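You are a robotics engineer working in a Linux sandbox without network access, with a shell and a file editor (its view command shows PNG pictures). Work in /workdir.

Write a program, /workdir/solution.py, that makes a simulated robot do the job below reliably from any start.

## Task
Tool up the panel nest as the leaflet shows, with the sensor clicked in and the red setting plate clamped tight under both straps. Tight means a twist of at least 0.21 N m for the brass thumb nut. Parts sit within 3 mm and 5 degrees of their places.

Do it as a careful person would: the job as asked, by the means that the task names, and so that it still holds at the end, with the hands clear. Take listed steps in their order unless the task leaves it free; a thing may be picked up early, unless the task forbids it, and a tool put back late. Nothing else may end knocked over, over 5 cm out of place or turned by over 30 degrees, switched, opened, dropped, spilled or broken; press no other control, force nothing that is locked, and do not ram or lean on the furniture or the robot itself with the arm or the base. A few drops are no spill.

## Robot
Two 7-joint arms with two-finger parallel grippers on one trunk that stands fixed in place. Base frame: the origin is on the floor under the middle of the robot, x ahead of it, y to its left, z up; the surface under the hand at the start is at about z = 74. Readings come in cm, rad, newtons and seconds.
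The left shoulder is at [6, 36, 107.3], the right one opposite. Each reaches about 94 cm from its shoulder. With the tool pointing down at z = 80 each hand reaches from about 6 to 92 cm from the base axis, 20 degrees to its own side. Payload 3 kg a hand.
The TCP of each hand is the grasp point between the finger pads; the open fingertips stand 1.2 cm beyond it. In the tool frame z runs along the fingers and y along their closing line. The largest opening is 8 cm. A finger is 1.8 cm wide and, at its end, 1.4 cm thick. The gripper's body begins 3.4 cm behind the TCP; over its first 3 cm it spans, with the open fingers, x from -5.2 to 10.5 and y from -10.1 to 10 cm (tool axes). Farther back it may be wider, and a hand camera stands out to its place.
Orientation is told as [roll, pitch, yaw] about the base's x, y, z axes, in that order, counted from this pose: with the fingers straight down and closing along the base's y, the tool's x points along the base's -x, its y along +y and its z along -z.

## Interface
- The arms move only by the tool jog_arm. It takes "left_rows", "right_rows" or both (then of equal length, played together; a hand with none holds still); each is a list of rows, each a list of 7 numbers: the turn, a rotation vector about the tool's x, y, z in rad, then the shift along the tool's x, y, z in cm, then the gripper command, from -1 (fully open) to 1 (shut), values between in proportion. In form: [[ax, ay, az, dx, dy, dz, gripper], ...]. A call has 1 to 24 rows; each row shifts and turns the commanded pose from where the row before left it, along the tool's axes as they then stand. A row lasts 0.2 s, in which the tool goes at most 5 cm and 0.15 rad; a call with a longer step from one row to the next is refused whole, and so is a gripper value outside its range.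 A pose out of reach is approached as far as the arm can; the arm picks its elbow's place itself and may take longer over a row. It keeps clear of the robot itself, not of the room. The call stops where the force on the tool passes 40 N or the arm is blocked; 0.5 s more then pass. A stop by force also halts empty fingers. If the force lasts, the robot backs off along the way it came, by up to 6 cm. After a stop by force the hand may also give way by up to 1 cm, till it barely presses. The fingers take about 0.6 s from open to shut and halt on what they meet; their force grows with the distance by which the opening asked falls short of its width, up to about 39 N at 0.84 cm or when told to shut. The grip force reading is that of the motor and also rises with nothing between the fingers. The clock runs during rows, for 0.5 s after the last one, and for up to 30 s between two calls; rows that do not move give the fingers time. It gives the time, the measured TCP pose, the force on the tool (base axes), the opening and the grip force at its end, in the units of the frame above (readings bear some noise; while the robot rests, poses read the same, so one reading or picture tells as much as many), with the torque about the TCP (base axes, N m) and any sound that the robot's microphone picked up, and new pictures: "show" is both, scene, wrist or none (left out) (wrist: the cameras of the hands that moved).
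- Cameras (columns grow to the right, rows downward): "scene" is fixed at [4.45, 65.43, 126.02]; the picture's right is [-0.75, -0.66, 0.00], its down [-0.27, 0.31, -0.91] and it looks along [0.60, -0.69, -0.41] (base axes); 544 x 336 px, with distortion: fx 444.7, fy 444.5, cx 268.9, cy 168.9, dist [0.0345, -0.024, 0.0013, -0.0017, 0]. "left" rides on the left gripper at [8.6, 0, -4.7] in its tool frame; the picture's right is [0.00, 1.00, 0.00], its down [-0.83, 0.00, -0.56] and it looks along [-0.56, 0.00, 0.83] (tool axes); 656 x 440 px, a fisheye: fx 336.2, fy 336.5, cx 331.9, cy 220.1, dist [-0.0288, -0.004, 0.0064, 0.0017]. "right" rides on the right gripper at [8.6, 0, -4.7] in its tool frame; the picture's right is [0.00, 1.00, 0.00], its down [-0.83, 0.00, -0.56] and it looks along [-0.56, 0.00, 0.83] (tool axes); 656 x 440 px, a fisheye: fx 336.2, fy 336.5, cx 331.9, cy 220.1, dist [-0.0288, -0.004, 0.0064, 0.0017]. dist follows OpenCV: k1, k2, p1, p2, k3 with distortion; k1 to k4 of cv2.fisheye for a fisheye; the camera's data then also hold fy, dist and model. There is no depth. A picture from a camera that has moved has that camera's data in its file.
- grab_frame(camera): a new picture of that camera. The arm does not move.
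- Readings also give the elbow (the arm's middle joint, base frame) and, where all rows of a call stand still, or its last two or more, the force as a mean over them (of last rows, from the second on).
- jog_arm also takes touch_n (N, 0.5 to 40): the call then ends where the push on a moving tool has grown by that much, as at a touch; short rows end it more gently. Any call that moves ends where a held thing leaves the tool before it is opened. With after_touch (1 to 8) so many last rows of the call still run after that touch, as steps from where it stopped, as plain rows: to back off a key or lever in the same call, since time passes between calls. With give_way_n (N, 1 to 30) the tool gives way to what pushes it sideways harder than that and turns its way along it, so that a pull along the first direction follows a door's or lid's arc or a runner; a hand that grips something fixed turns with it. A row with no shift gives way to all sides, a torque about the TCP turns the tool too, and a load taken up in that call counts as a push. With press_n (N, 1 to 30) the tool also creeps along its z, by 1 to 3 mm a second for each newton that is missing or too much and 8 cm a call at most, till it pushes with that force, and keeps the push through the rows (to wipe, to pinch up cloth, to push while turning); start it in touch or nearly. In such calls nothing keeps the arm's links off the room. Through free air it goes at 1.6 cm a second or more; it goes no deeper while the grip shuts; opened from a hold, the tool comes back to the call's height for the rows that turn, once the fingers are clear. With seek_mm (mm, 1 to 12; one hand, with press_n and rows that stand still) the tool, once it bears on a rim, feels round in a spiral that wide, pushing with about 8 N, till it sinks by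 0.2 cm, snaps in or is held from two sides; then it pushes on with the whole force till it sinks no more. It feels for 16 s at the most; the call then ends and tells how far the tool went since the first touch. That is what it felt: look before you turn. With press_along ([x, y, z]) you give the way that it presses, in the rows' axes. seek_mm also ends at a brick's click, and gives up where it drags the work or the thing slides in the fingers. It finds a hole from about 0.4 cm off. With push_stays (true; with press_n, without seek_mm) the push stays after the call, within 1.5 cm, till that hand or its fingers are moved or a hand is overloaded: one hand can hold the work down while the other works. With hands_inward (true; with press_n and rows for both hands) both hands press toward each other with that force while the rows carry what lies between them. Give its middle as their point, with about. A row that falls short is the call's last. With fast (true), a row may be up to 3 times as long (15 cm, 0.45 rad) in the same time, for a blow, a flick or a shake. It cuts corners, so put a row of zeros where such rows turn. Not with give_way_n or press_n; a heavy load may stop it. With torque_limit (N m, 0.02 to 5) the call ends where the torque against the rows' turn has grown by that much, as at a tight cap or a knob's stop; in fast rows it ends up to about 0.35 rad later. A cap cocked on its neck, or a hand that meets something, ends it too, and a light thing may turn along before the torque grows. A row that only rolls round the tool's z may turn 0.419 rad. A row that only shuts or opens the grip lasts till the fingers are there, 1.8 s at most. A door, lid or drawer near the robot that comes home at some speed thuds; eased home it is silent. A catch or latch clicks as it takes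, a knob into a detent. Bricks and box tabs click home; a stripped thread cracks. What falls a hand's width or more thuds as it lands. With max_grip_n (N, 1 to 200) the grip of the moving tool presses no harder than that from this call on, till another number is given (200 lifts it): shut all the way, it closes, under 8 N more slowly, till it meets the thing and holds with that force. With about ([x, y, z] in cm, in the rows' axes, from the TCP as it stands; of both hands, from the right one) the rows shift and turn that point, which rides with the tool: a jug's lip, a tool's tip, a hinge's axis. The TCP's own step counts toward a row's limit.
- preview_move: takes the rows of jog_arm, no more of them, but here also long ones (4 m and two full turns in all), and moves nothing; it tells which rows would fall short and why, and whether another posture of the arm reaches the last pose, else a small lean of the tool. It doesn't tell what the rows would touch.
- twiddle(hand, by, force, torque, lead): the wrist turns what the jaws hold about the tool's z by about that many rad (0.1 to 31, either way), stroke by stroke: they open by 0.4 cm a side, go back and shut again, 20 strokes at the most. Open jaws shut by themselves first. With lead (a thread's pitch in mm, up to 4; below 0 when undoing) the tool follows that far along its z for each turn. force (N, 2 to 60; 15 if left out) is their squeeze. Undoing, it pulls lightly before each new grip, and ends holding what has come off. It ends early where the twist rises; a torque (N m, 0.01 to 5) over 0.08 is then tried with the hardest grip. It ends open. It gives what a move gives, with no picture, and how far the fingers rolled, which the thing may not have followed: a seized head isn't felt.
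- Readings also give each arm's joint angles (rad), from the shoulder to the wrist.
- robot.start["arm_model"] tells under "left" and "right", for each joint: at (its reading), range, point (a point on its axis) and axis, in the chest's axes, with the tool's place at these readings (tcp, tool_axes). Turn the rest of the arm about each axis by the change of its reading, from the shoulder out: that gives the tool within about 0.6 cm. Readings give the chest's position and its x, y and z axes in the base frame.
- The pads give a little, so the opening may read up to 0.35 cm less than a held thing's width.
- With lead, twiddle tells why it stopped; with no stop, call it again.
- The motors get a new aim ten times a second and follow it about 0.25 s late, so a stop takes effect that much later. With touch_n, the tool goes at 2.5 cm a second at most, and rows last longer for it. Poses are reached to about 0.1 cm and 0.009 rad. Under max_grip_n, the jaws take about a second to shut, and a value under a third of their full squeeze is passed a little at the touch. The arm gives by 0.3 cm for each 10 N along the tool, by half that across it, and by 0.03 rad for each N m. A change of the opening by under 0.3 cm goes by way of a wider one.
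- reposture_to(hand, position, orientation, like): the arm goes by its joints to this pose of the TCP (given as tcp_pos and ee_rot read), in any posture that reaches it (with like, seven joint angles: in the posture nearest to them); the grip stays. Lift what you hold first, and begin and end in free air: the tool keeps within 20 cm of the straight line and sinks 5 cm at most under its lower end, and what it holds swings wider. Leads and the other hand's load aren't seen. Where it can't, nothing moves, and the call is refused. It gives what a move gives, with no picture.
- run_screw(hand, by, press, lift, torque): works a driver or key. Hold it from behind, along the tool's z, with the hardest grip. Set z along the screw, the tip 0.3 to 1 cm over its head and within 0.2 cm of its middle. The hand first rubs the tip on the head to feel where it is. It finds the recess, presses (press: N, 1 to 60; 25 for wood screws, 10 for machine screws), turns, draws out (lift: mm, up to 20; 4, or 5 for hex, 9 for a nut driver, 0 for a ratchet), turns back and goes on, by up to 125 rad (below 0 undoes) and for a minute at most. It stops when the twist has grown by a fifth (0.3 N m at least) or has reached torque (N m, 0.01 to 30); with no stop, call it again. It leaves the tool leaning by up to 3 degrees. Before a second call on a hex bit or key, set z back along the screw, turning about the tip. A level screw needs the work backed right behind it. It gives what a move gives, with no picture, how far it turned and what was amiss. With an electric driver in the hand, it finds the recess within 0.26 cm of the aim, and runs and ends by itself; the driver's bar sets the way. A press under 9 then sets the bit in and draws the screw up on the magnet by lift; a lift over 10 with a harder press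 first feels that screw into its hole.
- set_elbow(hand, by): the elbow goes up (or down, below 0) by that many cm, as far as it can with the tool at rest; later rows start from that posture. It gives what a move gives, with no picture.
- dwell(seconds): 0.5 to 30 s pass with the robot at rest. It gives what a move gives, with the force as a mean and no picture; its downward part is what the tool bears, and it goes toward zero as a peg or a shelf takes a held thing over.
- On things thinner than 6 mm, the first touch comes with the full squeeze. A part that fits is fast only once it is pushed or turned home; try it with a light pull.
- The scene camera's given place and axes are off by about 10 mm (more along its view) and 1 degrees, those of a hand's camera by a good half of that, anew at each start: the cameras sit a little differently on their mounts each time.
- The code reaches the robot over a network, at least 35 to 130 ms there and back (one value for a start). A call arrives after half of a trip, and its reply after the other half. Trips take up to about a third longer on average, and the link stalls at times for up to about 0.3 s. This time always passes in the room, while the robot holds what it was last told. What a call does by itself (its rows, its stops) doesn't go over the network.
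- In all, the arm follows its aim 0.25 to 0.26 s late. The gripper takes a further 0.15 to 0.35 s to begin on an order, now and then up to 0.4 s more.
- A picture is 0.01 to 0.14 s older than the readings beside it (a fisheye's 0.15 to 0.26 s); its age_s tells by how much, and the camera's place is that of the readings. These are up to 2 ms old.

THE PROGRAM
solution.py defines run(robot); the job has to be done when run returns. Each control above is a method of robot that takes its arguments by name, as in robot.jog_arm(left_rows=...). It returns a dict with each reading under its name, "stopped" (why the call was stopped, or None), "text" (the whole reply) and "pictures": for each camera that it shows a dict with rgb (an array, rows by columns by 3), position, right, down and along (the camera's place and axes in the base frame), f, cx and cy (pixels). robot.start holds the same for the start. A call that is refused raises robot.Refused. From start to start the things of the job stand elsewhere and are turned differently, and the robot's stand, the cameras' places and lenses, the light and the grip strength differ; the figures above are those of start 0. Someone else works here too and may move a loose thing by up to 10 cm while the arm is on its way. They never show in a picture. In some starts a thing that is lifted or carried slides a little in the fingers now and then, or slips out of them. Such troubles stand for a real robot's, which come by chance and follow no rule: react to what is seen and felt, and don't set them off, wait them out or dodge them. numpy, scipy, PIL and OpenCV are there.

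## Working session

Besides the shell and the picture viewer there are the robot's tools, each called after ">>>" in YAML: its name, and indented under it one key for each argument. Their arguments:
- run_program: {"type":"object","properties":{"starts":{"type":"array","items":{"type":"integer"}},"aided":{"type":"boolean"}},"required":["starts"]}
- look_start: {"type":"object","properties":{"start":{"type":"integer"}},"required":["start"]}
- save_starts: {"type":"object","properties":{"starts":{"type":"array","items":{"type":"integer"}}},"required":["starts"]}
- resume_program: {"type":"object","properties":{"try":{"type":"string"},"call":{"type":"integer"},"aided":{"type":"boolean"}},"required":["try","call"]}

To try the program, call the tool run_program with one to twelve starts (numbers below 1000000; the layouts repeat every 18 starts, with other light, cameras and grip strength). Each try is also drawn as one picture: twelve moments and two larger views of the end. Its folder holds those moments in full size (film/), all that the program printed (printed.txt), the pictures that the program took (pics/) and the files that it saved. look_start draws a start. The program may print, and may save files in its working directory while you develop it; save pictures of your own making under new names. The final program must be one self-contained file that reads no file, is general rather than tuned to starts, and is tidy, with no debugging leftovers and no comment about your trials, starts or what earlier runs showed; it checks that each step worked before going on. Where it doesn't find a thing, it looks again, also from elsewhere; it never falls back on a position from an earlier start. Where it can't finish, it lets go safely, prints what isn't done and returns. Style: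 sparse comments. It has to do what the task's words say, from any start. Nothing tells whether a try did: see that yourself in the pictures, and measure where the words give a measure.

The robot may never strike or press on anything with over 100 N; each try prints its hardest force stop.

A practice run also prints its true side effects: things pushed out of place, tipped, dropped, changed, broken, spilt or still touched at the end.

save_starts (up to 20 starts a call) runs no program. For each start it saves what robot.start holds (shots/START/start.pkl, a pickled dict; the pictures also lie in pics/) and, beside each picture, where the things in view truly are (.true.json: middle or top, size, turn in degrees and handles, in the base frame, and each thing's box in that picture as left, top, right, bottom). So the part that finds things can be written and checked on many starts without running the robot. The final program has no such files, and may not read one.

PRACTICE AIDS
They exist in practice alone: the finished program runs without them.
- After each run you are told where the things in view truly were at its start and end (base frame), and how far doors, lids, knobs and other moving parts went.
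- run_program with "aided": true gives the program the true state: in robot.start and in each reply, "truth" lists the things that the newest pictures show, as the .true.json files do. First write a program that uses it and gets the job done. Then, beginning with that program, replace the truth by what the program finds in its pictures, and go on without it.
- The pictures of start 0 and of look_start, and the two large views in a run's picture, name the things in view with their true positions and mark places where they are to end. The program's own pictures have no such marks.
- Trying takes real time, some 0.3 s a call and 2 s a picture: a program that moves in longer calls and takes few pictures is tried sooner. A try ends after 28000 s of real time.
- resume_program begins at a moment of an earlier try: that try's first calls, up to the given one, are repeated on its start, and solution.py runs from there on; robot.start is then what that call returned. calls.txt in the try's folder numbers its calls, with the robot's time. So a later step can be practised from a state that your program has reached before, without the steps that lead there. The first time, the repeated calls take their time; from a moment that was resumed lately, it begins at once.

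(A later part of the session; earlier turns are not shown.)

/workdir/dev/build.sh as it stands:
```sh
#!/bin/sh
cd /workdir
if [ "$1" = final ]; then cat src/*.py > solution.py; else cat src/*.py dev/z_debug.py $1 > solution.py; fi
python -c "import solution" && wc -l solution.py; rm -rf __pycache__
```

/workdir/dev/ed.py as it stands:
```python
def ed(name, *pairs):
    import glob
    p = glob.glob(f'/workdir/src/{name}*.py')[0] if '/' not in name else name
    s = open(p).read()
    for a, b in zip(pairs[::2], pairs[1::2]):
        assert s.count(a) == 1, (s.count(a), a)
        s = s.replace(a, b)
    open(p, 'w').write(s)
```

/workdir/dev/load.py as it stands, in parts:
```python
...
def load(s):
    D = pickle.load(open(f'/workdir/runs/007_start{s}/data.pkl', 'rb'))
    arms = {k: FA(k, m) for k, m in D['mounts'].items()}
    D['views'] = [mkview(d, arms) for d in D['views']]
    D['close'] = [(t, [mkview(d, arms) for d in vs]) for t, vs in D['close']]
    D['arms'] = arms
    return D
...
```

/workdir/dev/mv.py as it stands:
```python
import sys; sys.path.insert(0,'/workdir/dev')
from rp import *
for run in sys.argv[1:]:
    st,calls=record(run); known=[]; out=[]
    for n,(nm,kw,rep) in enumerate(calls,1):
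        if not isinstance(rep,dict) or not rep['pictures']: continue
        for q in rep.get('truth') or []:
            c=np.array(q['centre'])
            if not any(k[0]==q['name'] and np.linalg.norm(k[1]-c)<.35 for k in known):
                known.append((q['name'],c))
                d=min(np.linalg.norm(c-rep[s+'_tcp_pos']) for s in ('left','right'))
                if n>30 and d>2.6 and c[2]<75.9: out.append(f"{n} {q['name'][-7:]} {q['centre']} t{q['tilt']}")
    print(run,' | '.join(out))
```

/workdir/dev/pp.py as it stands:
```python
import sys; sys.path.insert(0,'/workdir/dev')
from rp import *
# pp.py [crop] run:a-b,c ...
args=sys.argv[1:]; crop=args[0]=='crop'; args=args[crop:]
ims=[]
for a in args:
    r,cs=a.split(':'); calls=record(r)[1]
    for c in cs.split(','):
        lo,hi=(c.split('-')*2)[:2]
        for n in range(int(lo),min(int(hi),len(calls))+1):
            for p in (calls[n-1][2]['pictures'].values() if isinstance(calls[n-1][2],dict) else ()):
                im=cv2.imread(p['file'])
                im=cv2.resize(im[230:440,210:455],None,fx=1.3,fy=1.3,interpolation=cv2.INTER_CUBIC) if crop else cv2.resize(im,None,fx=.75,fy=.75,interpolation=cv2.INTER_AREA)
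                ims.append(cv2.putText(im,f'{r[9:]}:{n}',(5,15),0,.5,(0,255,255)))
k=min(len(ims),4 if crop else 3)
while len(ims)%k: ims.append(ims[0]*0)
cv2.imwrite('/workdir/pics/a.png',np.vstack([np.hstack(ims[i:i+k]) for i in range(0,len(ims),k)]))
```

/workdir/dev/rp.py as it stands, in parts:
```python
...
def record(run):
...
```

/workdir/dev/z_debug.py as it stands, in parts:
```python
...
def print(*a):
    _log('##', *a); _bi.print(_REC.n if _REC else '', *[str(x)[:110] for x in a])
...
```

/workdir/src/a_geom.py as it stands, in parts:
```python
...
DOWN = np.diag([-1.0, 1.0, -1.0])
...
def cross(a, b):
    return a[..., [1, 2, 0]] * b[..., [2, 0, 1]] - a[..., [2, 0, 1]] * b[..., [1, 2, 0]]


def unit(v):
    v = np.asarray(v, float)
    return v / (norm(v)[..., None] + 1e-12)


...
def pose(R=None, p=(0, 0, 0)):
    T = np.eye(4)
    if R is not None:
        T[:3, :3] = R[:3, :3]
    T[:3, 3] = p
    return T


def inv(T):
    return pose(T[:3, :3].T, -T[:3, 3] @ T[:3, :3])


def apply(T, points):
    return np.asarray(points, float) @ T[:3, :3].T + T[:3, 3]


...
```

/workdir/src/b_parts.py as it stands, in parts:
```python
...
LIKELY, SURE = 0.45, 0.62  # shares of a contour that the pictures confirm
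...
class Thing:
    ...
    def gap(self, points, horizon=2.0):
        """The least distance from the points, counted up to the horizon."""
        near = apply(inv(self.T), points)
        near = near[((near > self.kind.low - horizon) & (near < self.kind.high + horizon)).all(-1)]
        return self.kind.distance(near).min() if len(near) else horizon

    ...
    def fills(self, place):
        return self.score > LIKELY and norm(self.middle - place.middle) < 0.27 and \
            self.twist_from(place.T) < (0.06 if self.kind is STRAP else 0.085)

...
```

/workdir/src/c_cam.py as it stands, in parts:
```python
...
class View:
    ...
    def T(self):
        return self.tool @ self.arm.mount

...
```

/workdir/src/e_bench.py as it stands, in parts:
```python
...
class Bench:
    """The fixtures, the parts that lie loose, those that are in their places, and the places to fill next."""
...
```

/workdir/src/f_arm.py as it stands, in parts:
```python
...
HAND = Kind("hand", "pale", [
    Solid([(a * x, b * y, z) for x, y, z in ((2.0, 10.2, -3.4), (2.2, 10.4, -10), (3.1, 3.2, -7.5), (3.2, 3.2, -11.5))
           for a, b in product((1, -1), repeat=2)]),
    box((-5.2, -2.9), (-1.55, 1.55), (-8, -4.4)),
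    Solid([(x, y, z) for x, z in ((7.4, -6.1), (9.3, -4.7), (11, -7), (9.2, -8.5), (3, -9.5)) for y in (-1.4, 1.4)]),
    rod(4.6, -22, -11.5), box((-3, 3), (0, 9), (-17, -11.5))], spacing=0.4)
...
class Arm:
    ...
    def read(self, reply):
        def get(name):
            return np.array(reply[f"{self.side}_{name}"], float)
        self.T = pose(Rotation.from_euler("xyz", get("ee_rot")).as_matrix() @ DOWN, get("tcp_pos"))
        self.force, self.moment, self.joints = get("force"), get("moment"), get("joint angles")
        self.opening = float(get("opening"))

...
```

```bash
cd /workdir && cat > /tmp/e.py <<'EOF'
import sys; sys.path.insert(0,'dev')
from ed import ed
ed('b_','LIKELY, SURE = 0.45, 0.62','FAINT, LIKELY, SURE = 0.32, 0.45, 0.62','self.score > LIKELY and','self.score > FAINT and')
ed('e_','        if fit.score > LIKELY:\n            self.loose =','        if fit.score > LIKELY or fit.fills(place):\n            self.loose =','0.3 < fit.score < SURE','FAINT < fit.score < SURE')
ed('i_','check.score < 0.3 ','check.score < FAINT ','max(0.35, fit.score','max(FAINT, fit.score')
ed('j_','nut.score < 0.3:','nut.score < FAINT:')
EOF
python /tmp/e.py; dev/build.sh
```

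```text
1763 solution.py
```

>>> run_program:
  starts: [1,3,5,6,7,8,9,10,12,14,16,17]
  aided: true

```text
start 1: the program ran to its end; ended at 1517 s after 535 calls; force stops 0; side effects: none; picture: runs/011_start1/film.png
truly, at the start (base frame, cm): lifter shoe middle [73.9, 23.1, 75.2], turned -166.0 degrees; corner locator middle [75.4, 34.2, 75.4], turned 62.0 degrees; lifter shoe middle [45.0, 14.6, 75.2], turned 3.0 degrees; corner locator middle [61.9, 21.4, 75.4], turned 0.0 degrees; lifter shoe middle [74.3, 2.9, 75.2], turned 110.0 degrees; corner locator middle [39.5, 28.0, 75.4], turned 27.0 degrees; lifter shoe middle [72.3, -7.7, 75.2], turned 127.0 degrees; corner locator middle [45.3, 0.6, 75.4], turned 56.0 degrees; setting plate middle [84.1, -34.2, 75.7], turned -149.0 degrees; clamp riser middle [61.2, -41.4, 75.1], turned 162.0 degrees; strap clamp middle [60.4, -31.4, 74.5], turned 129.0 degrees; clamp riser middle [43.1, -12.2, 75.1], turned 58.0 degrees; strap clamp middle [71.3, -50.9, 74.5], turned 79.0 degrees; gloss sensor middle [56.1, 37.6, 75.0], turned 11.0 degrees; brass thumb nut middle [40.7, -30.1, 74.9], turned -110.0 degrees; brass thumb nut middle [65.2, -46.1, 74.9], turned -25.0 degrees
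truly, at the end (base frame, cm): lifter shoe middle [58.0, -13.4, 76.0], turned 130.0 degrees; corner locator middle [55.7, -15.7, 76.5], turned -180.0 degrees; lifter shoe middle [58.0, -6.6, 76.0], turned 7.0 degrees; corner locator middle [64.3, -4.2, 76.5], turned 0.0 degrees; lifter shoe middle [62.0, -6.5, 76.0], turned 78.0 degrees; corner locator middle [64.3, -15.7, 76.5], turned -90.0 degrees; lifter shoe middle [62.0, -13.4, 76.0], turned 116.0 degrees; corner locator middle [55.7, -4.2, 76.5], turned 90.0 degrees; setting plate middle [60.0, -9.9, 78.8], turned -90.0 degrees; clamp riser middle [60.0, -19.5, 77.1], turned 165.0 degrees; strap clamp middle [60.1, -2.1, 78.6], turned 90.0 degrees; clamp riser middle [60.1, -0.5, 77.1], turned 57.0 degrees; strap clamp middle [60.0, -17.9, 78.6], turned -90.0 degrees; gloss sensor middle [60.0, -10.0, 76.0], turned 40.0 degrees; brass thumb nut middle [60.0, -0.5, 80.0], turned -133.0 degrees; brass thumb nut middle [60.0, -19.5, 80.0], turned -45.0 degrees
535 The nest is tooled up and clamped.

start 3: the program ran to its end; ended at 1675 s after 629 calls; force stops 0; side effects: none; picture: runs/011_start3/film.png
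truly, at the start (base frame, cm): lifter shoe middle [39.2, 24.9, 75.2], turned 117.0 degrees; corner locator middle [46.1, 25.8, 75.4], turned 15.0 degrees; lifter shoe middle [73.9, 31.4, 75.2], turned -34.0 degrees; corner locator middle [44.2, 16.4, 75.4], turned 3.0 degrees; lifter shoe middle [45.5, 31.8, 75.2], turned -125.0 degrees; corner locator middle [74.8, 24.1, 75.4], turned -5.0 degrees; lifter shoe middle [47.0, -11.2, 75.2], turned 66.0 degrees; corner locator middle [70.6, 6.0, 75.4], turned 150.0 degrees; setting plate middle [75.4, -33.5, 75.7], turned -29.0 degrees; clamp riser middle [44.4, 2.7, 75.1], turned -30.0 degrees; strap clamp middle [56.5, -47.8, 74.5], turned 140.0 degrees; clamp riser middle [45.7, -25.0, 75.1], turned 76.0 degrees; strap clamp middle [70.9, -52.5, 74.5], turned 178.0 degrees; gloss sensor middle [71.1, -9.7, 75.0], turned -42.0 degrees; brass thumb nut middle [58.9, -29.4, 74.9], turned 85.0 degrees; brass thumb nut middle [77.0, -45.1, 74.9], turned -14.0 degrees
truly, at the end (base frame, cm): lifter shoe middle [58.0, -13.4, 76.0], turned 119.0 degrees; corner locator middle [55.7, -4.2, 76.6], turned 90.0 degrees; lifter shoe middle [58.0, -6.6, 76.0], turned -36.0 degrees; corner locator middle [64.2, -4.2, 76.5], turned 0.0 degrees; lifter shoe middle [62.0, -13.4, 76.0], turned -145.0 degrees; corner locator middle [64.3, -15.8, 76.5], turned -90.0 degrees; lifter shoe middle [62.0, -6.6, 76.0], turned 86.0 degrees; corner locator middle [55.7, -15.8, 76.6], turned -180.0 degrees; setting plate middle [59.9, -10.1, 78.8], turned -90.0 degrees; clamp riser middle [60.0, -19.5, 77.1], turned -76.0 degrees; strap clamp middle [60.0, -2.1, 78.6], turned 90.0 degrees; clamp riser middle [60.0, -0.5, 77.1], turned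 -148.0 degrees; strap clamp middle [60.0, -17.8, 78.6], turned -90.0 degrees; gloss sensor middle [60.0, -10.0, 76.0], turned -16.0 degrees; brass thumb nut middle [60.0, -0.5, 80.0], turned 68.0 degrees; brass thumb nut middle [60.0, -19.5, 80.0], turned -38.0 degrees
216 Setback: the corner locator slipped out of the fingers
313 Setback: the corner locator slipped out of the fingers
428 Setback: the clamp riser is no longer where it was
437 Setback: the clamp riser is no longer where it was
629 The nest is tooled up and clamped.

start 5: the simulator could not run this start; take another

start 6: the simulator could not run this start; take another

start 7: the simulator could not run this start; take another

start 8: the simulator could not run this start; take another

start 9: the program ran to its end; ended at 1799 s after 655 calls; force stops 2, the hardest at 45 N; side effects: none; picture: runs/011_start9/film.png
truly, at the start (base frame, cm): lifter shoe middle [43.5, -6.5, 75.2], turned -171.0 degrees; corner locator middle [43.3, 23.2, 75.4], turned -126.0 degrees; lifter shoe middle [76.8, -0.6, 75.2], turned -72.0 degrees; corner locator middle [84.1, 25.1, 75.4], turned -63.0 degrees; lifter shoe middle [39.2, 11.9, 75.2], turned 124.0 degrees; corner locator middle [78.0, 13.9, 75.4], turned -21.0 degrees; lifter shoe middle [60.5, 29.1, 75.1], turned -33.0 degrees; corner locator middle [78.8, 21.0, 75.4], turned 42.0 degrees; setting plate middle [73.1, -39.1, 75.7], turned 85.0 degrees; clamp riser middle [45.1, -25.5, 75.1], turned -67.0 degrees; strap clamp middle [46.9, -49.6, 74.5], turned -36.0 degrees; clamp riser middle [47.6, -6.5, 75.1], turned 157.0 degrees; strap clamp middle [68.5, -62.9, 74.5], turned 71.0 degrees; gloss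 sensor middle [72.5, -8.9, 75.0], turned -120.0 degrees; brass thumb nut middle [70.0, -3.8, 74.9], turned -44.0 degrees; brass thumb nut middle [60.1, -45.4, 74.9], turned -151.0 degrees
truly, at the end (base frame, cm): lifter shoe middle [62.0, -6.6, 76.0], turned -166.0 degrees; corner locator middle [55.7, -15.8, 76.5], turned 180.0 degrees; lifter shoe middle [62.0, -13.4, 76.0], turned -160.0 degrees; corner locator middle [64.3, -4.2, 76.5], turned 0.0 degrees; lifter shoe middle [58.0, -13.4, 76.0], turned 58.0 degrees; corner locator middle [64.2, -15.8, 76.5], turned -90.0 degrees; lifter shoe middle [58.0, -6.6, 76.0], turned -164.0 degrees; corner locator middle [55.7, -4.2, 76.5], turned 90.0 degrees; setting plate middle [59.9, -10.0, 78.8], turned 90.0 degrees; clamp riser middle [60.0, -19.5, 77.1], turned 3.0 degrees; strap clamp middle [59.9, -17.9, 78.6], turned -90.0 degrees; clamp riser middle [60.0, -0.4, 77.1], turned -124.0 degrees; strap clamp middle [60.0, -2.1, 78.6], turned 90.0 degrees; gloss sensor middle [60.0, -10.0, 76.0], turned 33.0 degrees; brass thumb nut middle [60.0, -0.5, 80.0], turned -62.0 degrees; brass thumb nut middle [60.0, -19.5, 80.0], turned 168.0 degrees
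48 Setback: the sensor is no longer where it was
57 Setback: the sensor is no longer where it was
374 Setback: stopped in row 1 (left hand): the force on the tool passed its limit at 45 N (the readings are from after the 
655 The nest is tooled up and clamped.

start 10: the program ran to its end; ended at 1488 s after 568 calls; force stops 0; side effects: none; picture: runs/011_start10/film.png
truly, at the start (base frame, cm): lifter shoe middle [72.8, 34.5, 75.1], turned -78.0 degrees; corner locator middle [44.1, 35.6, 75.4], turned 116.0 degrees; lifter shoe middle [40.6, 28.4, 75.2], turned -120.0 degrees; corner locator middle [74.3, 29.8, 75.4], turned 89.0 degrees; lifter shoe middle [48.3, 11.3, 75.2], turned 92.0 degrees; corner locator middle [45.0, 46.5, 75.4], turned -173.0 degrees; lifter shoe middle [62.0, 37.1, 75.2], turned -155.0 degrees; corner locator middle [49.1, 4.3, 75.4], turned 115.0 degrees; setting plate middle [67.0, -12.0, 75.7], turned -90.0 degrees; clamp riser middle [59.5, -5.3, 75.1], turned -161.0 degrees; strap clamp middle [44.3, -24.6, 74.5], turned -31.0 degrees; clamp riser middle [58.8, -15.9, 75.1], turned 140.0 degrees; strap clamp middle [74.8, -33.6, 74.5], turned -50.0 degrees; gloss sensor middle [46.9, 18.3, 75.0], turned -32.0 degrees; brass thumb nut middle [75.6, -19.9, 74.9], turned 98.0 degrees; brass thumb nut middle [74.7, 6.7, 74.9], turned -150.0 degrees
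truly, at the end (base frame, cm): corner locator middle [55.7, 4.3, 76.5], turned -180.0 degrees; corner locator middle [64.3, 15.8, 76.5], turned 0.0 degrees; corner locator middle [64.2, 4.3, 76.5], turned -90.0 degrees; corner locator middle [55.8, 15.8, 76.5], turned 90.0 degrees; setting plate middle [60.0, 10.1, 78.8], turned -90.0 degrees; clamp riser middle [60.0, 19.5, 77.1], turned -167.0 degrees; strap clamp middle [60.0, 17.9, 78.6], turned 90.0 degrees; clamp riser middle [60.0, 0.5, 77.1], turned -140.0 degrees; strap clamp middle [60.0, 2.2, 78.6], turned -91.0 degrees; brass thumb nut middle [60.0, 0.5, 80.0], turned 79.0 degrees; brass thumb nut middle [60.0, 19.5, 80.0], turned -169.0 degrees
48 Setback: the sensor is no longer where it was
58 Setback: the sensor is no longer where it was
568 The nest is tooled up and clamped.

start 12: the program ran to its end; ended at 1525 s after 594 calls; force stops 0; side effects: none; picture: runs/011_start12/film.png
truly, at the start (base frame, cm): lifter shoe middle [73.4, 17.0, 75.2], turned -154.0 degrees; corner locator middle [44.9, 17.7, 75.4], turned -1.0 degrees; lifter shoe middle [58.8, 14.3, 75.1], turned 31.0 degrees; corner locator middle [72.6, 3.3, 75.4], turned 42.0 degrees; lifter shoe middle [66.8, 46.0, 75.2], turned 147.0 degrees; corner locator middle [79.5, 42.0, 75.4], turned -110.0 degrees; lifter shoe middle [57.5, 41.5, 75.2], turned -52.0 degrees; corner locator middle [49.9, 24.5, 75.4], turned 156.0 degrees; setting plate middle [57.2, -26.1, 75.7], turned 88.0 degrees; clamp riser middle [72.1, 12.9, 75.1], turned 52.0 degrees; strap clamp middle [70.2, -31.2, 74.5], turned 136.0 degrees; clamp riser middle [39.5, -17.6, 75.1], turned -123.0 degrees; strap clamp middle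 [73.0, -42.0, 74.5], turned 163.0 degrees; gloss sensor middle [74.2, 22.6, 75.0], turned 63.0 degrees; brass thumb nut middle [71.4, -12.1, 74.9], turned 59.0 degrees; brass thumb nut middle [50.1, -41.6, 74.9], turned 55.0 degrees
truly, at the end (base frame, cm): lifter shoe middle [62.0, 3.4, 76.0], turned -117.0 degrees; corner locator middle [64.2, 5.8, 76.5], turned 0.0 degrees; lifter shoe middle [62.0, -3.4, 76.0], turned -175.0 degrees; corner locator middle [55.8, 5.8, 76.5], turned 90.0 degrees; lifter shoe middle [58.0, 3.4, 76.0], turned -130.0 degrees; corner locator middle [64.2, -5.7, 76.5], turned -90.0 degrees; lifter shoe middle [58.0, -3.4, 76.0], turned -92.0 degrees; corner locator middle [55.7, -5.7, 76.5], turned -180.0 degrees; setting plate middle [60.0, 0.0, 78.8], turned 90.0 degrees; clamp riser middle [60.0, 9.6, 77.1], turned -14.0 degrees; strap clamp middle [60.0, 7.9, 78.6], turned 90.0 degrees; clamp riser middle [60.0, -9.5, 77.1], turned -81.0 degrees; strap clamp middle [60.0, -7.9, 78.6], turned -90.0 degrees; gloss sensor middle [60.0, 0.0, 76.0], turned 82.0 degrees; brass thumb nut middle [60.0, 9.5, 80.0], turned 30.0 degrees; brass thumb nut middle [60.0, -9.5, 80.0], turned 35.0 degrees
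359 Setback: the clamp riser is no longer where it was
369 Setback: the clamp riser is no longer where it was
594 The nest is tooled up and clamped.

start 14: the program ran to its end; ended at 1471 s after 556 calls; force stops 0; side effects: none; picture: runs/011_start14/film.png
truly, at the start (base frame, cm): lifter shoe middle [41.1, 14.1, 75.2], turned 1.0 degrees; corner locator middle [41.3, -1.1, 75.4], turned -152.0 degrees; lifter shoe middle [72.8, 4.8, 75.2], turned 80.0 degrees; corner locator middle [81.1, 16.7, 75.4], turned 65.0 degrees; lifter shoe middle [52.2, 6.0, 75.2], turned -48.0 degrees; corner locator middle [49.1, -11.3, 75.4], turned 123.0 degrees; lifter shoe middle [68.9, -3.7, 75.1], turned -178.0 degrees; corner locator middle [72.7, -2.3, 75.4], turned 88.0 degrees; setting plate middle [67.9, -34.9, 75.7], turned -93.0 degrees; clamp riser middle [68.5, -61.6, 75.1], turned 32.0 degrees; strap clamp middle [71.9, -53.5, 74.5], turned -109.0 degrees; clamp riser middle [44.2, -23.1, 75.1], turned 1.0 degrees; strap clamp middle [51.4, -42.7, 74.5], turned -176.0 degrees; gloss sensor middle [50.5, -16.4, 75.0], turned -6.0 degrees; brass thumb nut middle [42.6, -14.3, 74.9], turned 18.0 degrees; brass thumb nut middle [48.9, -49.6, 74.9], turned 37.0 degrees
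truly, at the end (base frame, cm): lifter shoe middle [62.0, -11.6, 76.0], turned 71.0 degrees; corner locator middle [64.2, -9.2, 76.5], turned 0.0 degrees; lifter shoe middle [62.0, -18.3, 76.0], turned 59.0 degrees; corner locator middle [64.3, -20.7, 76.5], turned -90.0 degrees; lifter shoe middle [58.0, -11.6, 76.0], turned -68.0 degrees; corner locator middle [55.7, -9.2, 76.5], turned 90.0 degrees; lifter shoe middle [58.0, -18.4, 76.0], turned 109.0 degrees; corner locator middle [55.8, -20.7, 76.5], turned -180.0 degrees; setting plate middle [60.0, -15.0, 78.8], turned -90.0 degrees; clamp riser middle [60.0, -5.4, 77.1], turned 46.0 degrees; strap clamp middle [60.0, -7.1, 78.6], turned 90.0 degrees; clamp riser middle [60.0, -24.5, 77.1], turned 67.0 degrees; strap clamp middle [60.1, -22.9, 78.6], turned -93.0 degrees; gloss sensor middle [60.0, -15.0, 76.0], turned 22.0 degrees; brass thumb nut middle [60.0, -5.5, 80.0], turned 1.0 degrees; brass thumb nut middle [60.0, -24.5, 80.0], turned 10.0 degrees
556 The nest is tooled up and clamped.

start 16: the program ran to its end; ended at 607 s after 221 calls; force stops 0; side effects: none; picture: runs/011_start16/film.png
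truly, at the start (base frame, cm): lifter shoe middle [51.6, 3.9, 75.1], turned 12.0 degrees; corner locator middle [72.3, 2.1, 75.4], turned -75.0 degrees; lifter shoe middle [56.7, 39.5, 75.2], turned -154.0 degrees; corner locator middle [71.3, 20.6, 75.4], turned -117.0 degrees; lifter shoe middle [72.6, 9.5, 75.2], turned 87.0 degrees; corner locator middle [61.8, 23.8, 75.5], turned -16.0 degrees; lifter shoe middle [69.0, -7.3, 75.2], turned 26.0 degrees; corner locator middle [38.6, 14.7, 75.4], turned -80.0 degrees; setting plate middle [59.6, -31.8, 75.7], turned 112.0 degrees; clamp riser middle [48.7, -11.8, 75.1], turned -52.0 degrees; strap clamp middle [77.6, -42.6, 74.5], turned -74.0 degrees; clamp riser middle [67.9, -47.8, 75.1], turned -82.0 degrees; strap clamp middle [54.7, -46.3, 74.5], turned -151.0 degrees; gloss sensor middle [79.7, 8.2, 75.0], turned -158.0 degrees; brass thumb nut middle [69.8, -28.3, 74.9], turned 15.0 degrees; brass thumb nut middle [45.2, -28.5, 74.9], turned -95.0 degrees
truly, at the end (base frame, cm): lifter shoe middle [51.6, 3.9, 75.1], turned 12.0 degrees; corner locator middle [72.3, 2.1, 75.4], turned -75.0 degrees; lifter shoe middle [56.7, 39.5, 75.2], turned -154.0 degrees; corner locator middle [71.3, 20.6, 75.4], turned -117.0 degrees; lifter shoe middle [72.6, 9.5, 75.2], turned 87.0 degrees; corner locator middle [61.8, 23.8, 75.5], turned -16.0 degrees; lifter shoe middle [69.0, -7.3, 75.2], turned 26.0 degrees; corner locator middle [38.6, 14.7, 75.4], turned -80.0 degrees; setting plate middle [59.6, -31.8, 75.7], turned 112.0 degrees; clamp riser middle [48.7, -11.8, 75.1], turned -52.0 degrees; strap clamp middle [77.6, -42.6, 74.5], turned -74.0 degrees; clamp riser middle [67.9, -47.8, 75.1], turned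 -82.0 degrees; strap clamp middle [54.7, -46.3, 74.5], turned -151.0 degrees; gloss sensor middle [85.8, 8.3, 74.8], turned -125.0 degrees; brass thumb nut middle [69.8, -28.3, 74.9], turned 15.0 degrees; brass thumb nut middle [45.2, -28.5, 74.9], turned -95.0 degrees
48 Setback: the sensor is no longer where it was
57 Setback: the sensor is no longer where it was
65 Setback: the fingers cannot get at the sensor
76 Setback: the fingers cannot get at the sensor
87 Setback: the fingers cannot get at the sensor
98 Setback: the fingers cannot get at the sensor
109 Setback: the fingers cannot get at the sensor
120 Setback: the fingers cannot get at the sensor
131 Setback: the fingers cannot get at the sensor
142 Setback: the fingers cannot get at the sensor
153 Setback: the fingers cannot get at the sensor
164 Setback: the fingers cannot get at the sensor
175 Setback: the fingers cannot get at the sensor
186 Setback: the fingers cannot get at the sensor
197 Setback: the fingers cannot get at the sensor
208 Setback: the fingers cannot get at the sensor
219 Setback: the fingers cannot get at the sensor
221 Not done: 1 x sensor not in place; 4 x lifter shoe not in place; 4 x corner locator not in place; 1 x setting

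start 17: the program ran to its end; ended at 1349 s after 523 calls; force stops 0; side effects: none; picture: runs/011_start17/film.png
truly, at the start (base frame, cm): lifter shoe middle [46.6, 22.7, 75.2], turned 172.0 degrees; corner locator middle [71.5, 21.0, 75.4], turned 92.0 degrees; lifter shoe middle [76.3, 9.3, 75.2], turned -52.0 degrees; corner locator middle [73.2, 33.8, 75.4], turned -22.0 degrees; lifter shoe middle [54.2, 9.8, 75.2], turned 156.0 degrees; corner locator middle [54.9, 42.7, 75.4], turned 157.0 degrees; lifter shoe middle [47.4, 4.1, 75.2], turned 114.0 degrees; corner locator middle [38.6, 15.4, 75.4], turned -158.0 degrees; setting plate middle [49.0, -27.2, 75.7], turned 16.0 degrees; clamp riser middle [74.4, 0.2, 75.1], turned -35.0 degrees; strap clamp middle [73.1, -37.5, 74.5], turned 65.0 degrees; clamp riser middle [47.6, -3.1, 75.1], turned 81.0 degrees; strap clamp middle [64.6, -50.5, 74.5], turned -154.0 degrees; gloss sensor middle [68.6, -14.8, 75.0], turned -138.0 degrees; brass thumb nut middle [73.7, -8.8, 74.9], turned 78.0 degrees; brass thumb nut middle [67.1, -40.3, 74.9], turned -162.0 degrees
truly, at the end (base frame, cm): lifter shoe middle [62.0, -8.3, 76.0], turned 123.0 degrees; corner locator middle [55.8, 0.8, 76.5], turned 90.0 degrees; lifter shoe middle [58.0, -1.6, 76.0], turned -22.0 degrees; corner locator middle [64.3, 0.8, 76.5], turned 0.0 degrees; lifter shoe middle [58.0, -8.4, 76.0], turned 151.0 degrees; corner locator middle [64.3, -10.7, 76.5], turned -90.0 degrees; lifter shoe middle [62.0, -1.6, 76.0], turned 81.0 degrees; corner locator middle [55.7, -10.7, 76.5], turned -180.0 degrees; setting plate middle [60.0, -5.0, 78.8], turned 90.0 degrees; clamp riser middle [60.0, -14.5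, 77.1], turned 22.0 degrees; strap clamp middle [59.9, 2.9, 78.6], turned 89.0 degrees; clamp riser middle [60.0, 4.6, 77.1], turned 110.0 degrees; strap clamp middle [60.1, -12.8, 78.6], turned -91.0 degrees; gloss sensor middle [60.0, -5.0, 76.0], turned -168.0 degrees; brass thumb nut middle [60.0, 4.5, 80.0], turned 59.0 degrees; brass thumb nut middle [60.0, -14.5, 80.0], turned -178.0 degrees
523 The nest is tooled up and clamped.
```

```bash
cd /workdir; dev/lg 011_start16 40 66 | grep -v -E '^< inspect' | cut -c1-150 | uniq | grep -v -E '^(5[0-9]|6[0-5]) '; python dev/mv.py 011_start16 011_start9; python dev/pp.py 011_start16:42-48,63-65 011_start9:366-376; dev/lg 011_start9 366 378 | cut -c1-200; grep -n 'passed its limit' runs/011_start9/log.txt | cut -c1-100
```

```text
40 84s R reposture_to {'position': [42.0, -50.0, 102.0], 'like': [-0.12, -0.33, -0.22, 2.52, -0.15, 1.14, -0.24], 'orientation': [0.0, 0.2, 0.0]} [42.
< survey None 22s
> inspect [79.75 8.15 75.49]
41 107s L 16r [76.71 1.52 84.71] [0 0.01 -1 ] F [0 -1 0] Mz -0.01 o 8.01 
42 110s L 1r LOOK [76.78 1.53 84.77] [0 0 -1] F [0 1 0] Mz 0.01 o 8.01 
43 113s L 6r [84.3 13.07 83.09] [0 -0.35 -1 ] F [0 0 -1] Mz 0.02 o 8.01 
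44 115s L 1r LOOK [84.34 13.08 83.09] [0 -0.35 -1 ] F [0 0 0] Mz -0.01 o 8.01 
> taking left sensor[79.73 8.15 75.49] t0 s0.92 f
< taking (0.40,G(p[0 0 1.39] y[0.93 0.36 0 ] z[0 0 -1] w1.6 o2.8)) 0s
> pick left sensor[79.73 8.15 75.49] t0 s0.92 G(p[0 0 1.39] y[0.93 0.36 0 ] z[0 0 -1] w1.6 o2.8) (v,v)
45 117s L 6r [79.8 8.04 79.38] [0 0 -1.12] F [1 0 0] Mz 0.0 o 8.01 
46 119s L 3r [79.83 8.09 79.38] [0 0 -1.12] F [-1 0 -1] Mz 0.0 o 2.84 
47 120s L 2r [79.72 8.2 77.82] [0.01 0.01 -1.13] F [0 1 1] Mz -0.01 o 2.84 
48 121s L 1r LOOK [79.73 8.19 77.86] [0.01 0.01 -1.13] F [0 0 0] Mz -0.02 o 2.84 
## Setback: the sensor is no longer where it was
> recover the sensor is no longer where it was
49 123s L 5r [79.68 8.16 82.9 ] [0.01 0.01 -1.13] F [0 0 0] Mz 0.02 o 2.84 
> inspect [79.73 8.15 75.49]
> inspect [79.73 8.15 75.49]
## Setback: the sensor is no longer where it was
> recover the sensor is no longer where it was
> inspect [86.23 8.22 74.89]
> taking left sensor[86.23 8.26 74.84] t71 s0.71 f
< taking (inf,None) 0s
> taking right sensor[86.23 8.26 74.84] t71 s0.71 f
< taking (inf,None) 0s
> taking left sensor[86.23 8.26 74.84] t71 s0.71 f
< taking (inf,None) 0s
> taking right sensor[86.23 8.26 74.84] t71 s0.71 f
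< taking (inf,None) 0s
> taking left sensor[86.23 8.26 74.84] t71 s0.71 f
< taking (inf,None) 0s
> taking right sensor[86.23 8.26 74.84] t71 s0.71 f
< taking (inf,None) 0s
> make_room sensor[86.23 8.26 74.84] t71 s0.71 (v,v)
## Setback: the fingers cannot get at the sensor
> recover the fingers cannot get at the sensor
66 164s L 5r [79.44 11.01 87.05] [0 0.3 1.65] F [0 0 0] Mz 0.01 o 2.84 
> inspect [86.23 8.26 74.84]
011_start16 48  sensor [85.8, 8.3, 74.8] t72
011_start9 48  sensor [74.8, -16.8, 74.8] t72 | 84  sensor [53.5, -32.7, 74.8] t90 | 385 locator [44.7, 21.8, 75.4] t28
366 826s L 1r [63.93 -4.93 79.28] [0.01 1.06 -2.35] F [2 -6 25] Mz 0.36 o 4.15 
367 827s L 1r [63.93 -4.93 79.26] [0.02 1.06 -2.34] F [2 -8 38] Mz 0.47 o 4.15 
368 828s L 13r {'touch_n': 3} [63.97 -4.88 79.28] [0.03 1.05 -2.33] F [-2 2 6] Mz -0.12 o 4.15 stopped in row 3: TOUCH
369 845s L 5r {'press_n': 8, 'seek_mm': 4} [63.64 -4.71 79.28] [0.03 1.05 -2.32] F [3 -2 5] Mz 0.22 o 4.15 went: [-0.33, 0.18, 0.01]|
370 846s L 1r [63.71 -4.78 79.39] [0.01 1.07 -2.35] F [1 -2 7] Mz 0.19 o 4.15 
> see_held left
371 847s L 1r LOOK [63.71 -4.78 79.39] [0.01 1.07 -2.35] F [0 -2 7] Mz 0.18 o 4.15 
 held moved [0 0 0] [0 0 0] mid [0.28 0 1.23] score 0.66
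372 848s L 1r [63.78 -4.81 79.26] [0.01 1.05 -2.36] F [-3 -2 19] Mz -0.14 o 4.15 
373 849s L 1r [63.77 -4.8 79.24] [0.01 1.05 -2.36] F [-7 3 32] Mz -0.46 o 4.15 
374 851s L 1r [63.99 -4.74 79.27] [0.01 1.05 -2.36] F [-2 1 5] Mz -0.05 o 4.15 stopped in row 1: the force on the tool passed its limit at 45 N (the readings are from after the stop)
## Setback: stopped in row 1: the force on the tool passed its limit at 45 N (the readings are from after the stop)
> recover stopped in row 1: the force on the tool passed its limit at 45 N (the readings are from after the stop)
375 852s L 6r [63.87 -4.94 84.22] [0.01 1.05 -2.36] F [0 0 0] Mz 0.05 o 4.15 
> put_down left
376 854s L 4r [63.81 -4.91 85.04] [0.01 1.05 -2.36] F [0 0 0] Mz 0.0 o 4.15 
377 857s L 10r [43.15 20.17 85.21] [0 0.83 -2.36] F [-1 0 1] Mz 0.02 o 4.15 
378 859s L 4r [43.27 20.3 81.06] [0.01 0.83 -2.35] F [0 0 0] Mz 0.01 o 4.15 
> see_held left
530:361 804s L 13r {'touch_n': 3} [64.   -4.78 79.29] [ 0.01  1.05 -2.35] F [-0. -0.  2.] Mz 0.0 o 4
547:374 851s L 1r  [63.99 -4.74 79.27] [ 0.01  1.05 -2.36] F [-2.  1.  5.] Mz -0.05 o 4.15 stops so 
548:## Setback: stopped in row 1 (left hand): the force on the tool passed its limit at 45 N (the re
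549:> recover stopped in row 1 (left hand): the force on the tool passed its limit at 45 N (the read
```

View /workdir/pics/a.png

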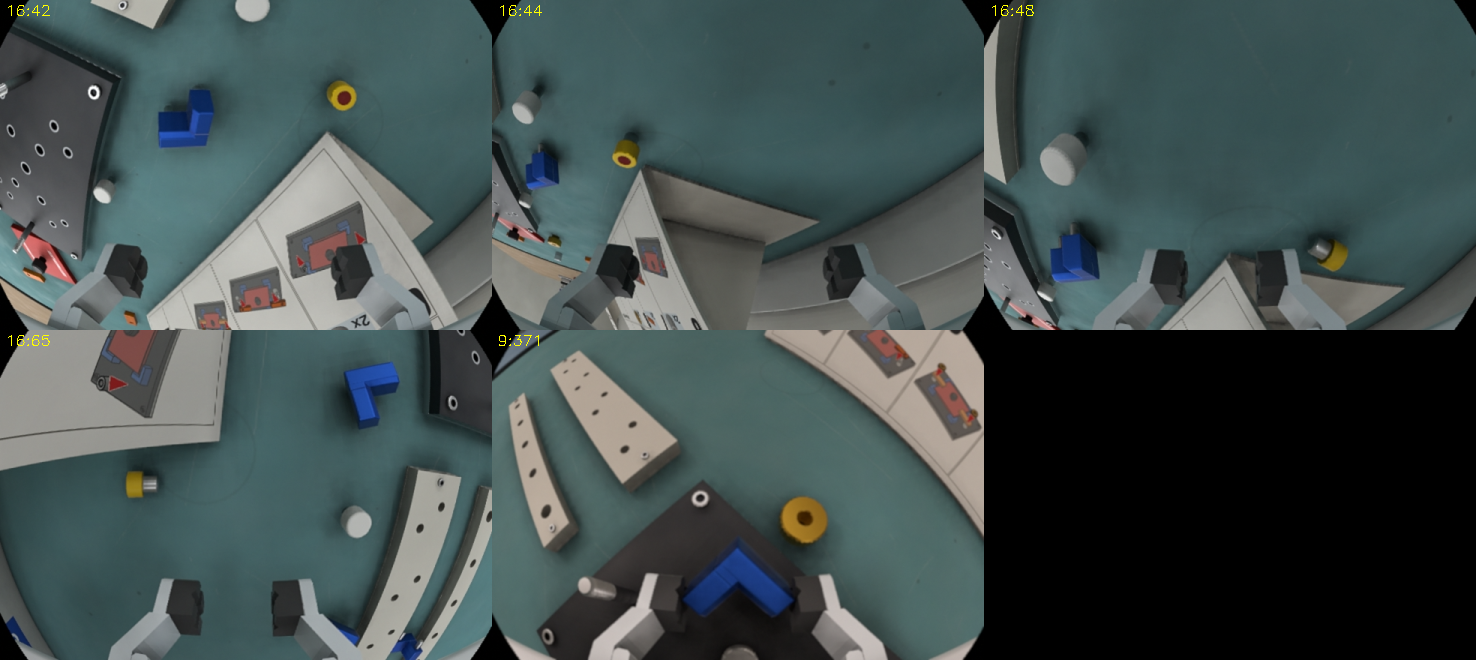

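```bash
cd /workdir && dev/lg 011_start9 345 366 | cut -c1-130 | grep -v 'inf,None\|> taking'| uniq | tail -24; cat > /tmp/a.py <<'EOF'
exec(open('/workdir/dev/load.py').read()); sys.path.insert(0,'dev')
from rp import record
st,calls=record('011_start9')
for n in (366,367,372,373):
    r=calls[n-1][2]; T=pose(Rotation.from_euler('xyz',r['left_ee_rot']).as_matrix()@DOWN,r['left_tcp_pos']); F=np.array(r['left_force']); M=np.array(r['left_moment'])*100
    p=cross(F,M)/(F@F); print(n,F,M,'line through',T[:3,3]+p,'tool',p@T[:3,:3],'dir',unit(F)@T[:3,:3])
B=Bench(pose(p=(60,-10,76)))
for s in B.studs: print(apply(inv(T),apply(s.T,Z*4.6)),s.gap(apply(T,HAND.skin),5))
EOF
python /tmp/a.py; ls runs/011_start9/film | head -20
```

```text
350 787s L 3r [84.48 25.01 77.02] [0 0.09 2.89] F [0 1 0] Mz 0.0 o 4.15 
351 789s L 5r [84.54 24.97 81.03] [0 0.09 2.89] F [-1 0 0] Mz -0.02 o 4.15 
> see_held left
352 790s L 1r LOOK [84.54 24.94 81.03] [0 0.09 2.89] F [0 0 0] Mz -0.01 o 4.15 
 held moved [0 0 0] [0 0 0] mid [0.3 0 1.39] score 0.45
> seat left
353 792s L 4r [84.5 24.94 83.13] [0 0.09 2.89] F [-1 0 1] Mz -0.01 o 4.15 
354 795s L 14r [63.93 -4.43 83.14] [0 0.58 -2.36] F [0 1 0] Mz 0.01 o 4.15 
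355 797s L 4r [63.9 -4.63 81.21] [0 0.59 -2.35] F [0 0 -1] Mz 0.01 o 4.15 
356 798s L 2r [63.99 -4.53 79.98] [0 0.58 -2.35] F [0 0 0] Mz 0.02 o 4.15 
> see_held left
357 799s L 1r LOOK [63.97 -4.55 79.98] [0 0.58 -2.35] F [0 0 -1] Mz -0.02 o 4.15 
 held moved [-0.01 0 -0.16] [0 -28.1 0 ] mid [0.28 0 1.23] score 0.65
358 801s L 4r [63.95 -4.75 79.3 ] [0.01 1.06 -2.36] F [0 3 13] Mz -0.22 o 4.15 
359 802s L 1r [63.97 -4.73 79.25] [0.02 1.05 -2.35] F [-2 6 25] Mz -0.32 o 4.15 
360 803s L 1r [63.94 -4.73 79.29] [0.01 1.06 -2.35] F [-4 9 36] Mz -0.58 o 4.15 
361 804s L 13r {'touch_n': 3} [64 -4.78 79.29] [0.01 1.05 -2.35] F [0 0 2] Mz 0.0 o 4.15 stopped in row 3: the force on the tool p
362 821s L 5r {'press_n': 8, 'seek_mm': 4} [64 -4.73 78.74] [0.03 0.97 -2.29] F [-1 5 7] Mz -0.25 o 4.15 went: [0.04, 0.06, -0.54]
363 822s L 2r [63.9 -4.97 79.4 ] [0.01 1.07 -2.33] F [3 -3 6] Mz 0.24 o 4.15 
> see_held left
364 823s L 1r LOOK [63.87 -4.95 79.4 ] [0.01 1.07 -2.34] F [2 -2 6] Mz 0.14 o 4.15 
 held moved [0 0 0] [0 0 0] mid [0.28 0 1.23] score 0.59
365 825s L 1r [63.91 -4.89 79.23] [0.02 1.05 -2.33] F [3 -5 16] Mz 0.39 o 4.15 
366 826s L 1r [63.93 -4.93 79.28] [0.01 1.06 -2.35] F [2 -6 25] Mz 0.36 o 4.15 
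366 [ 1.9 -5.6 25.1] [-143.   98.   36.] line through [ 59.928 -10.43   78.356] tool [-4.118  1.045 -5.392] dir [ 0.796  0.21  -0.567]
367 [ 2.4 -7.7 37.7] [-201.  146.   47.] line through [ 59.983 -10.104  78.454] tool [-3.873  0.867 -5.22 ] dir [ 0.803  0.195 -0.563]
372 [-2.7 -2.4 19.4] [-108.   87.  -14.] line through [ 59.532 -10.288  77.991] tool [-4.52   0.94  -5.324] dir [ 0.762 -0.005 -0.648]
373 [-6.8  2.6 31.8] [-159.  146.  -46.] line through [59.295 -9.845 78.696] tool [-3.827  0.471 -5.559] dir [ 0.8   -0.198 -0.567]
[ 1.361 -5.703 -0.419] 2.0354097601204106
[ -5.324   7.872 -11.91 ] 1.8033752372816227
00_0s.png
01_40s.png
02_102s.png
03_179s.png
04_257s.png
05_360s.png
06_565s.png
07_787s.png
08_991s.png
09_1160s.png
10_1502s.png
11_1799s.png
```

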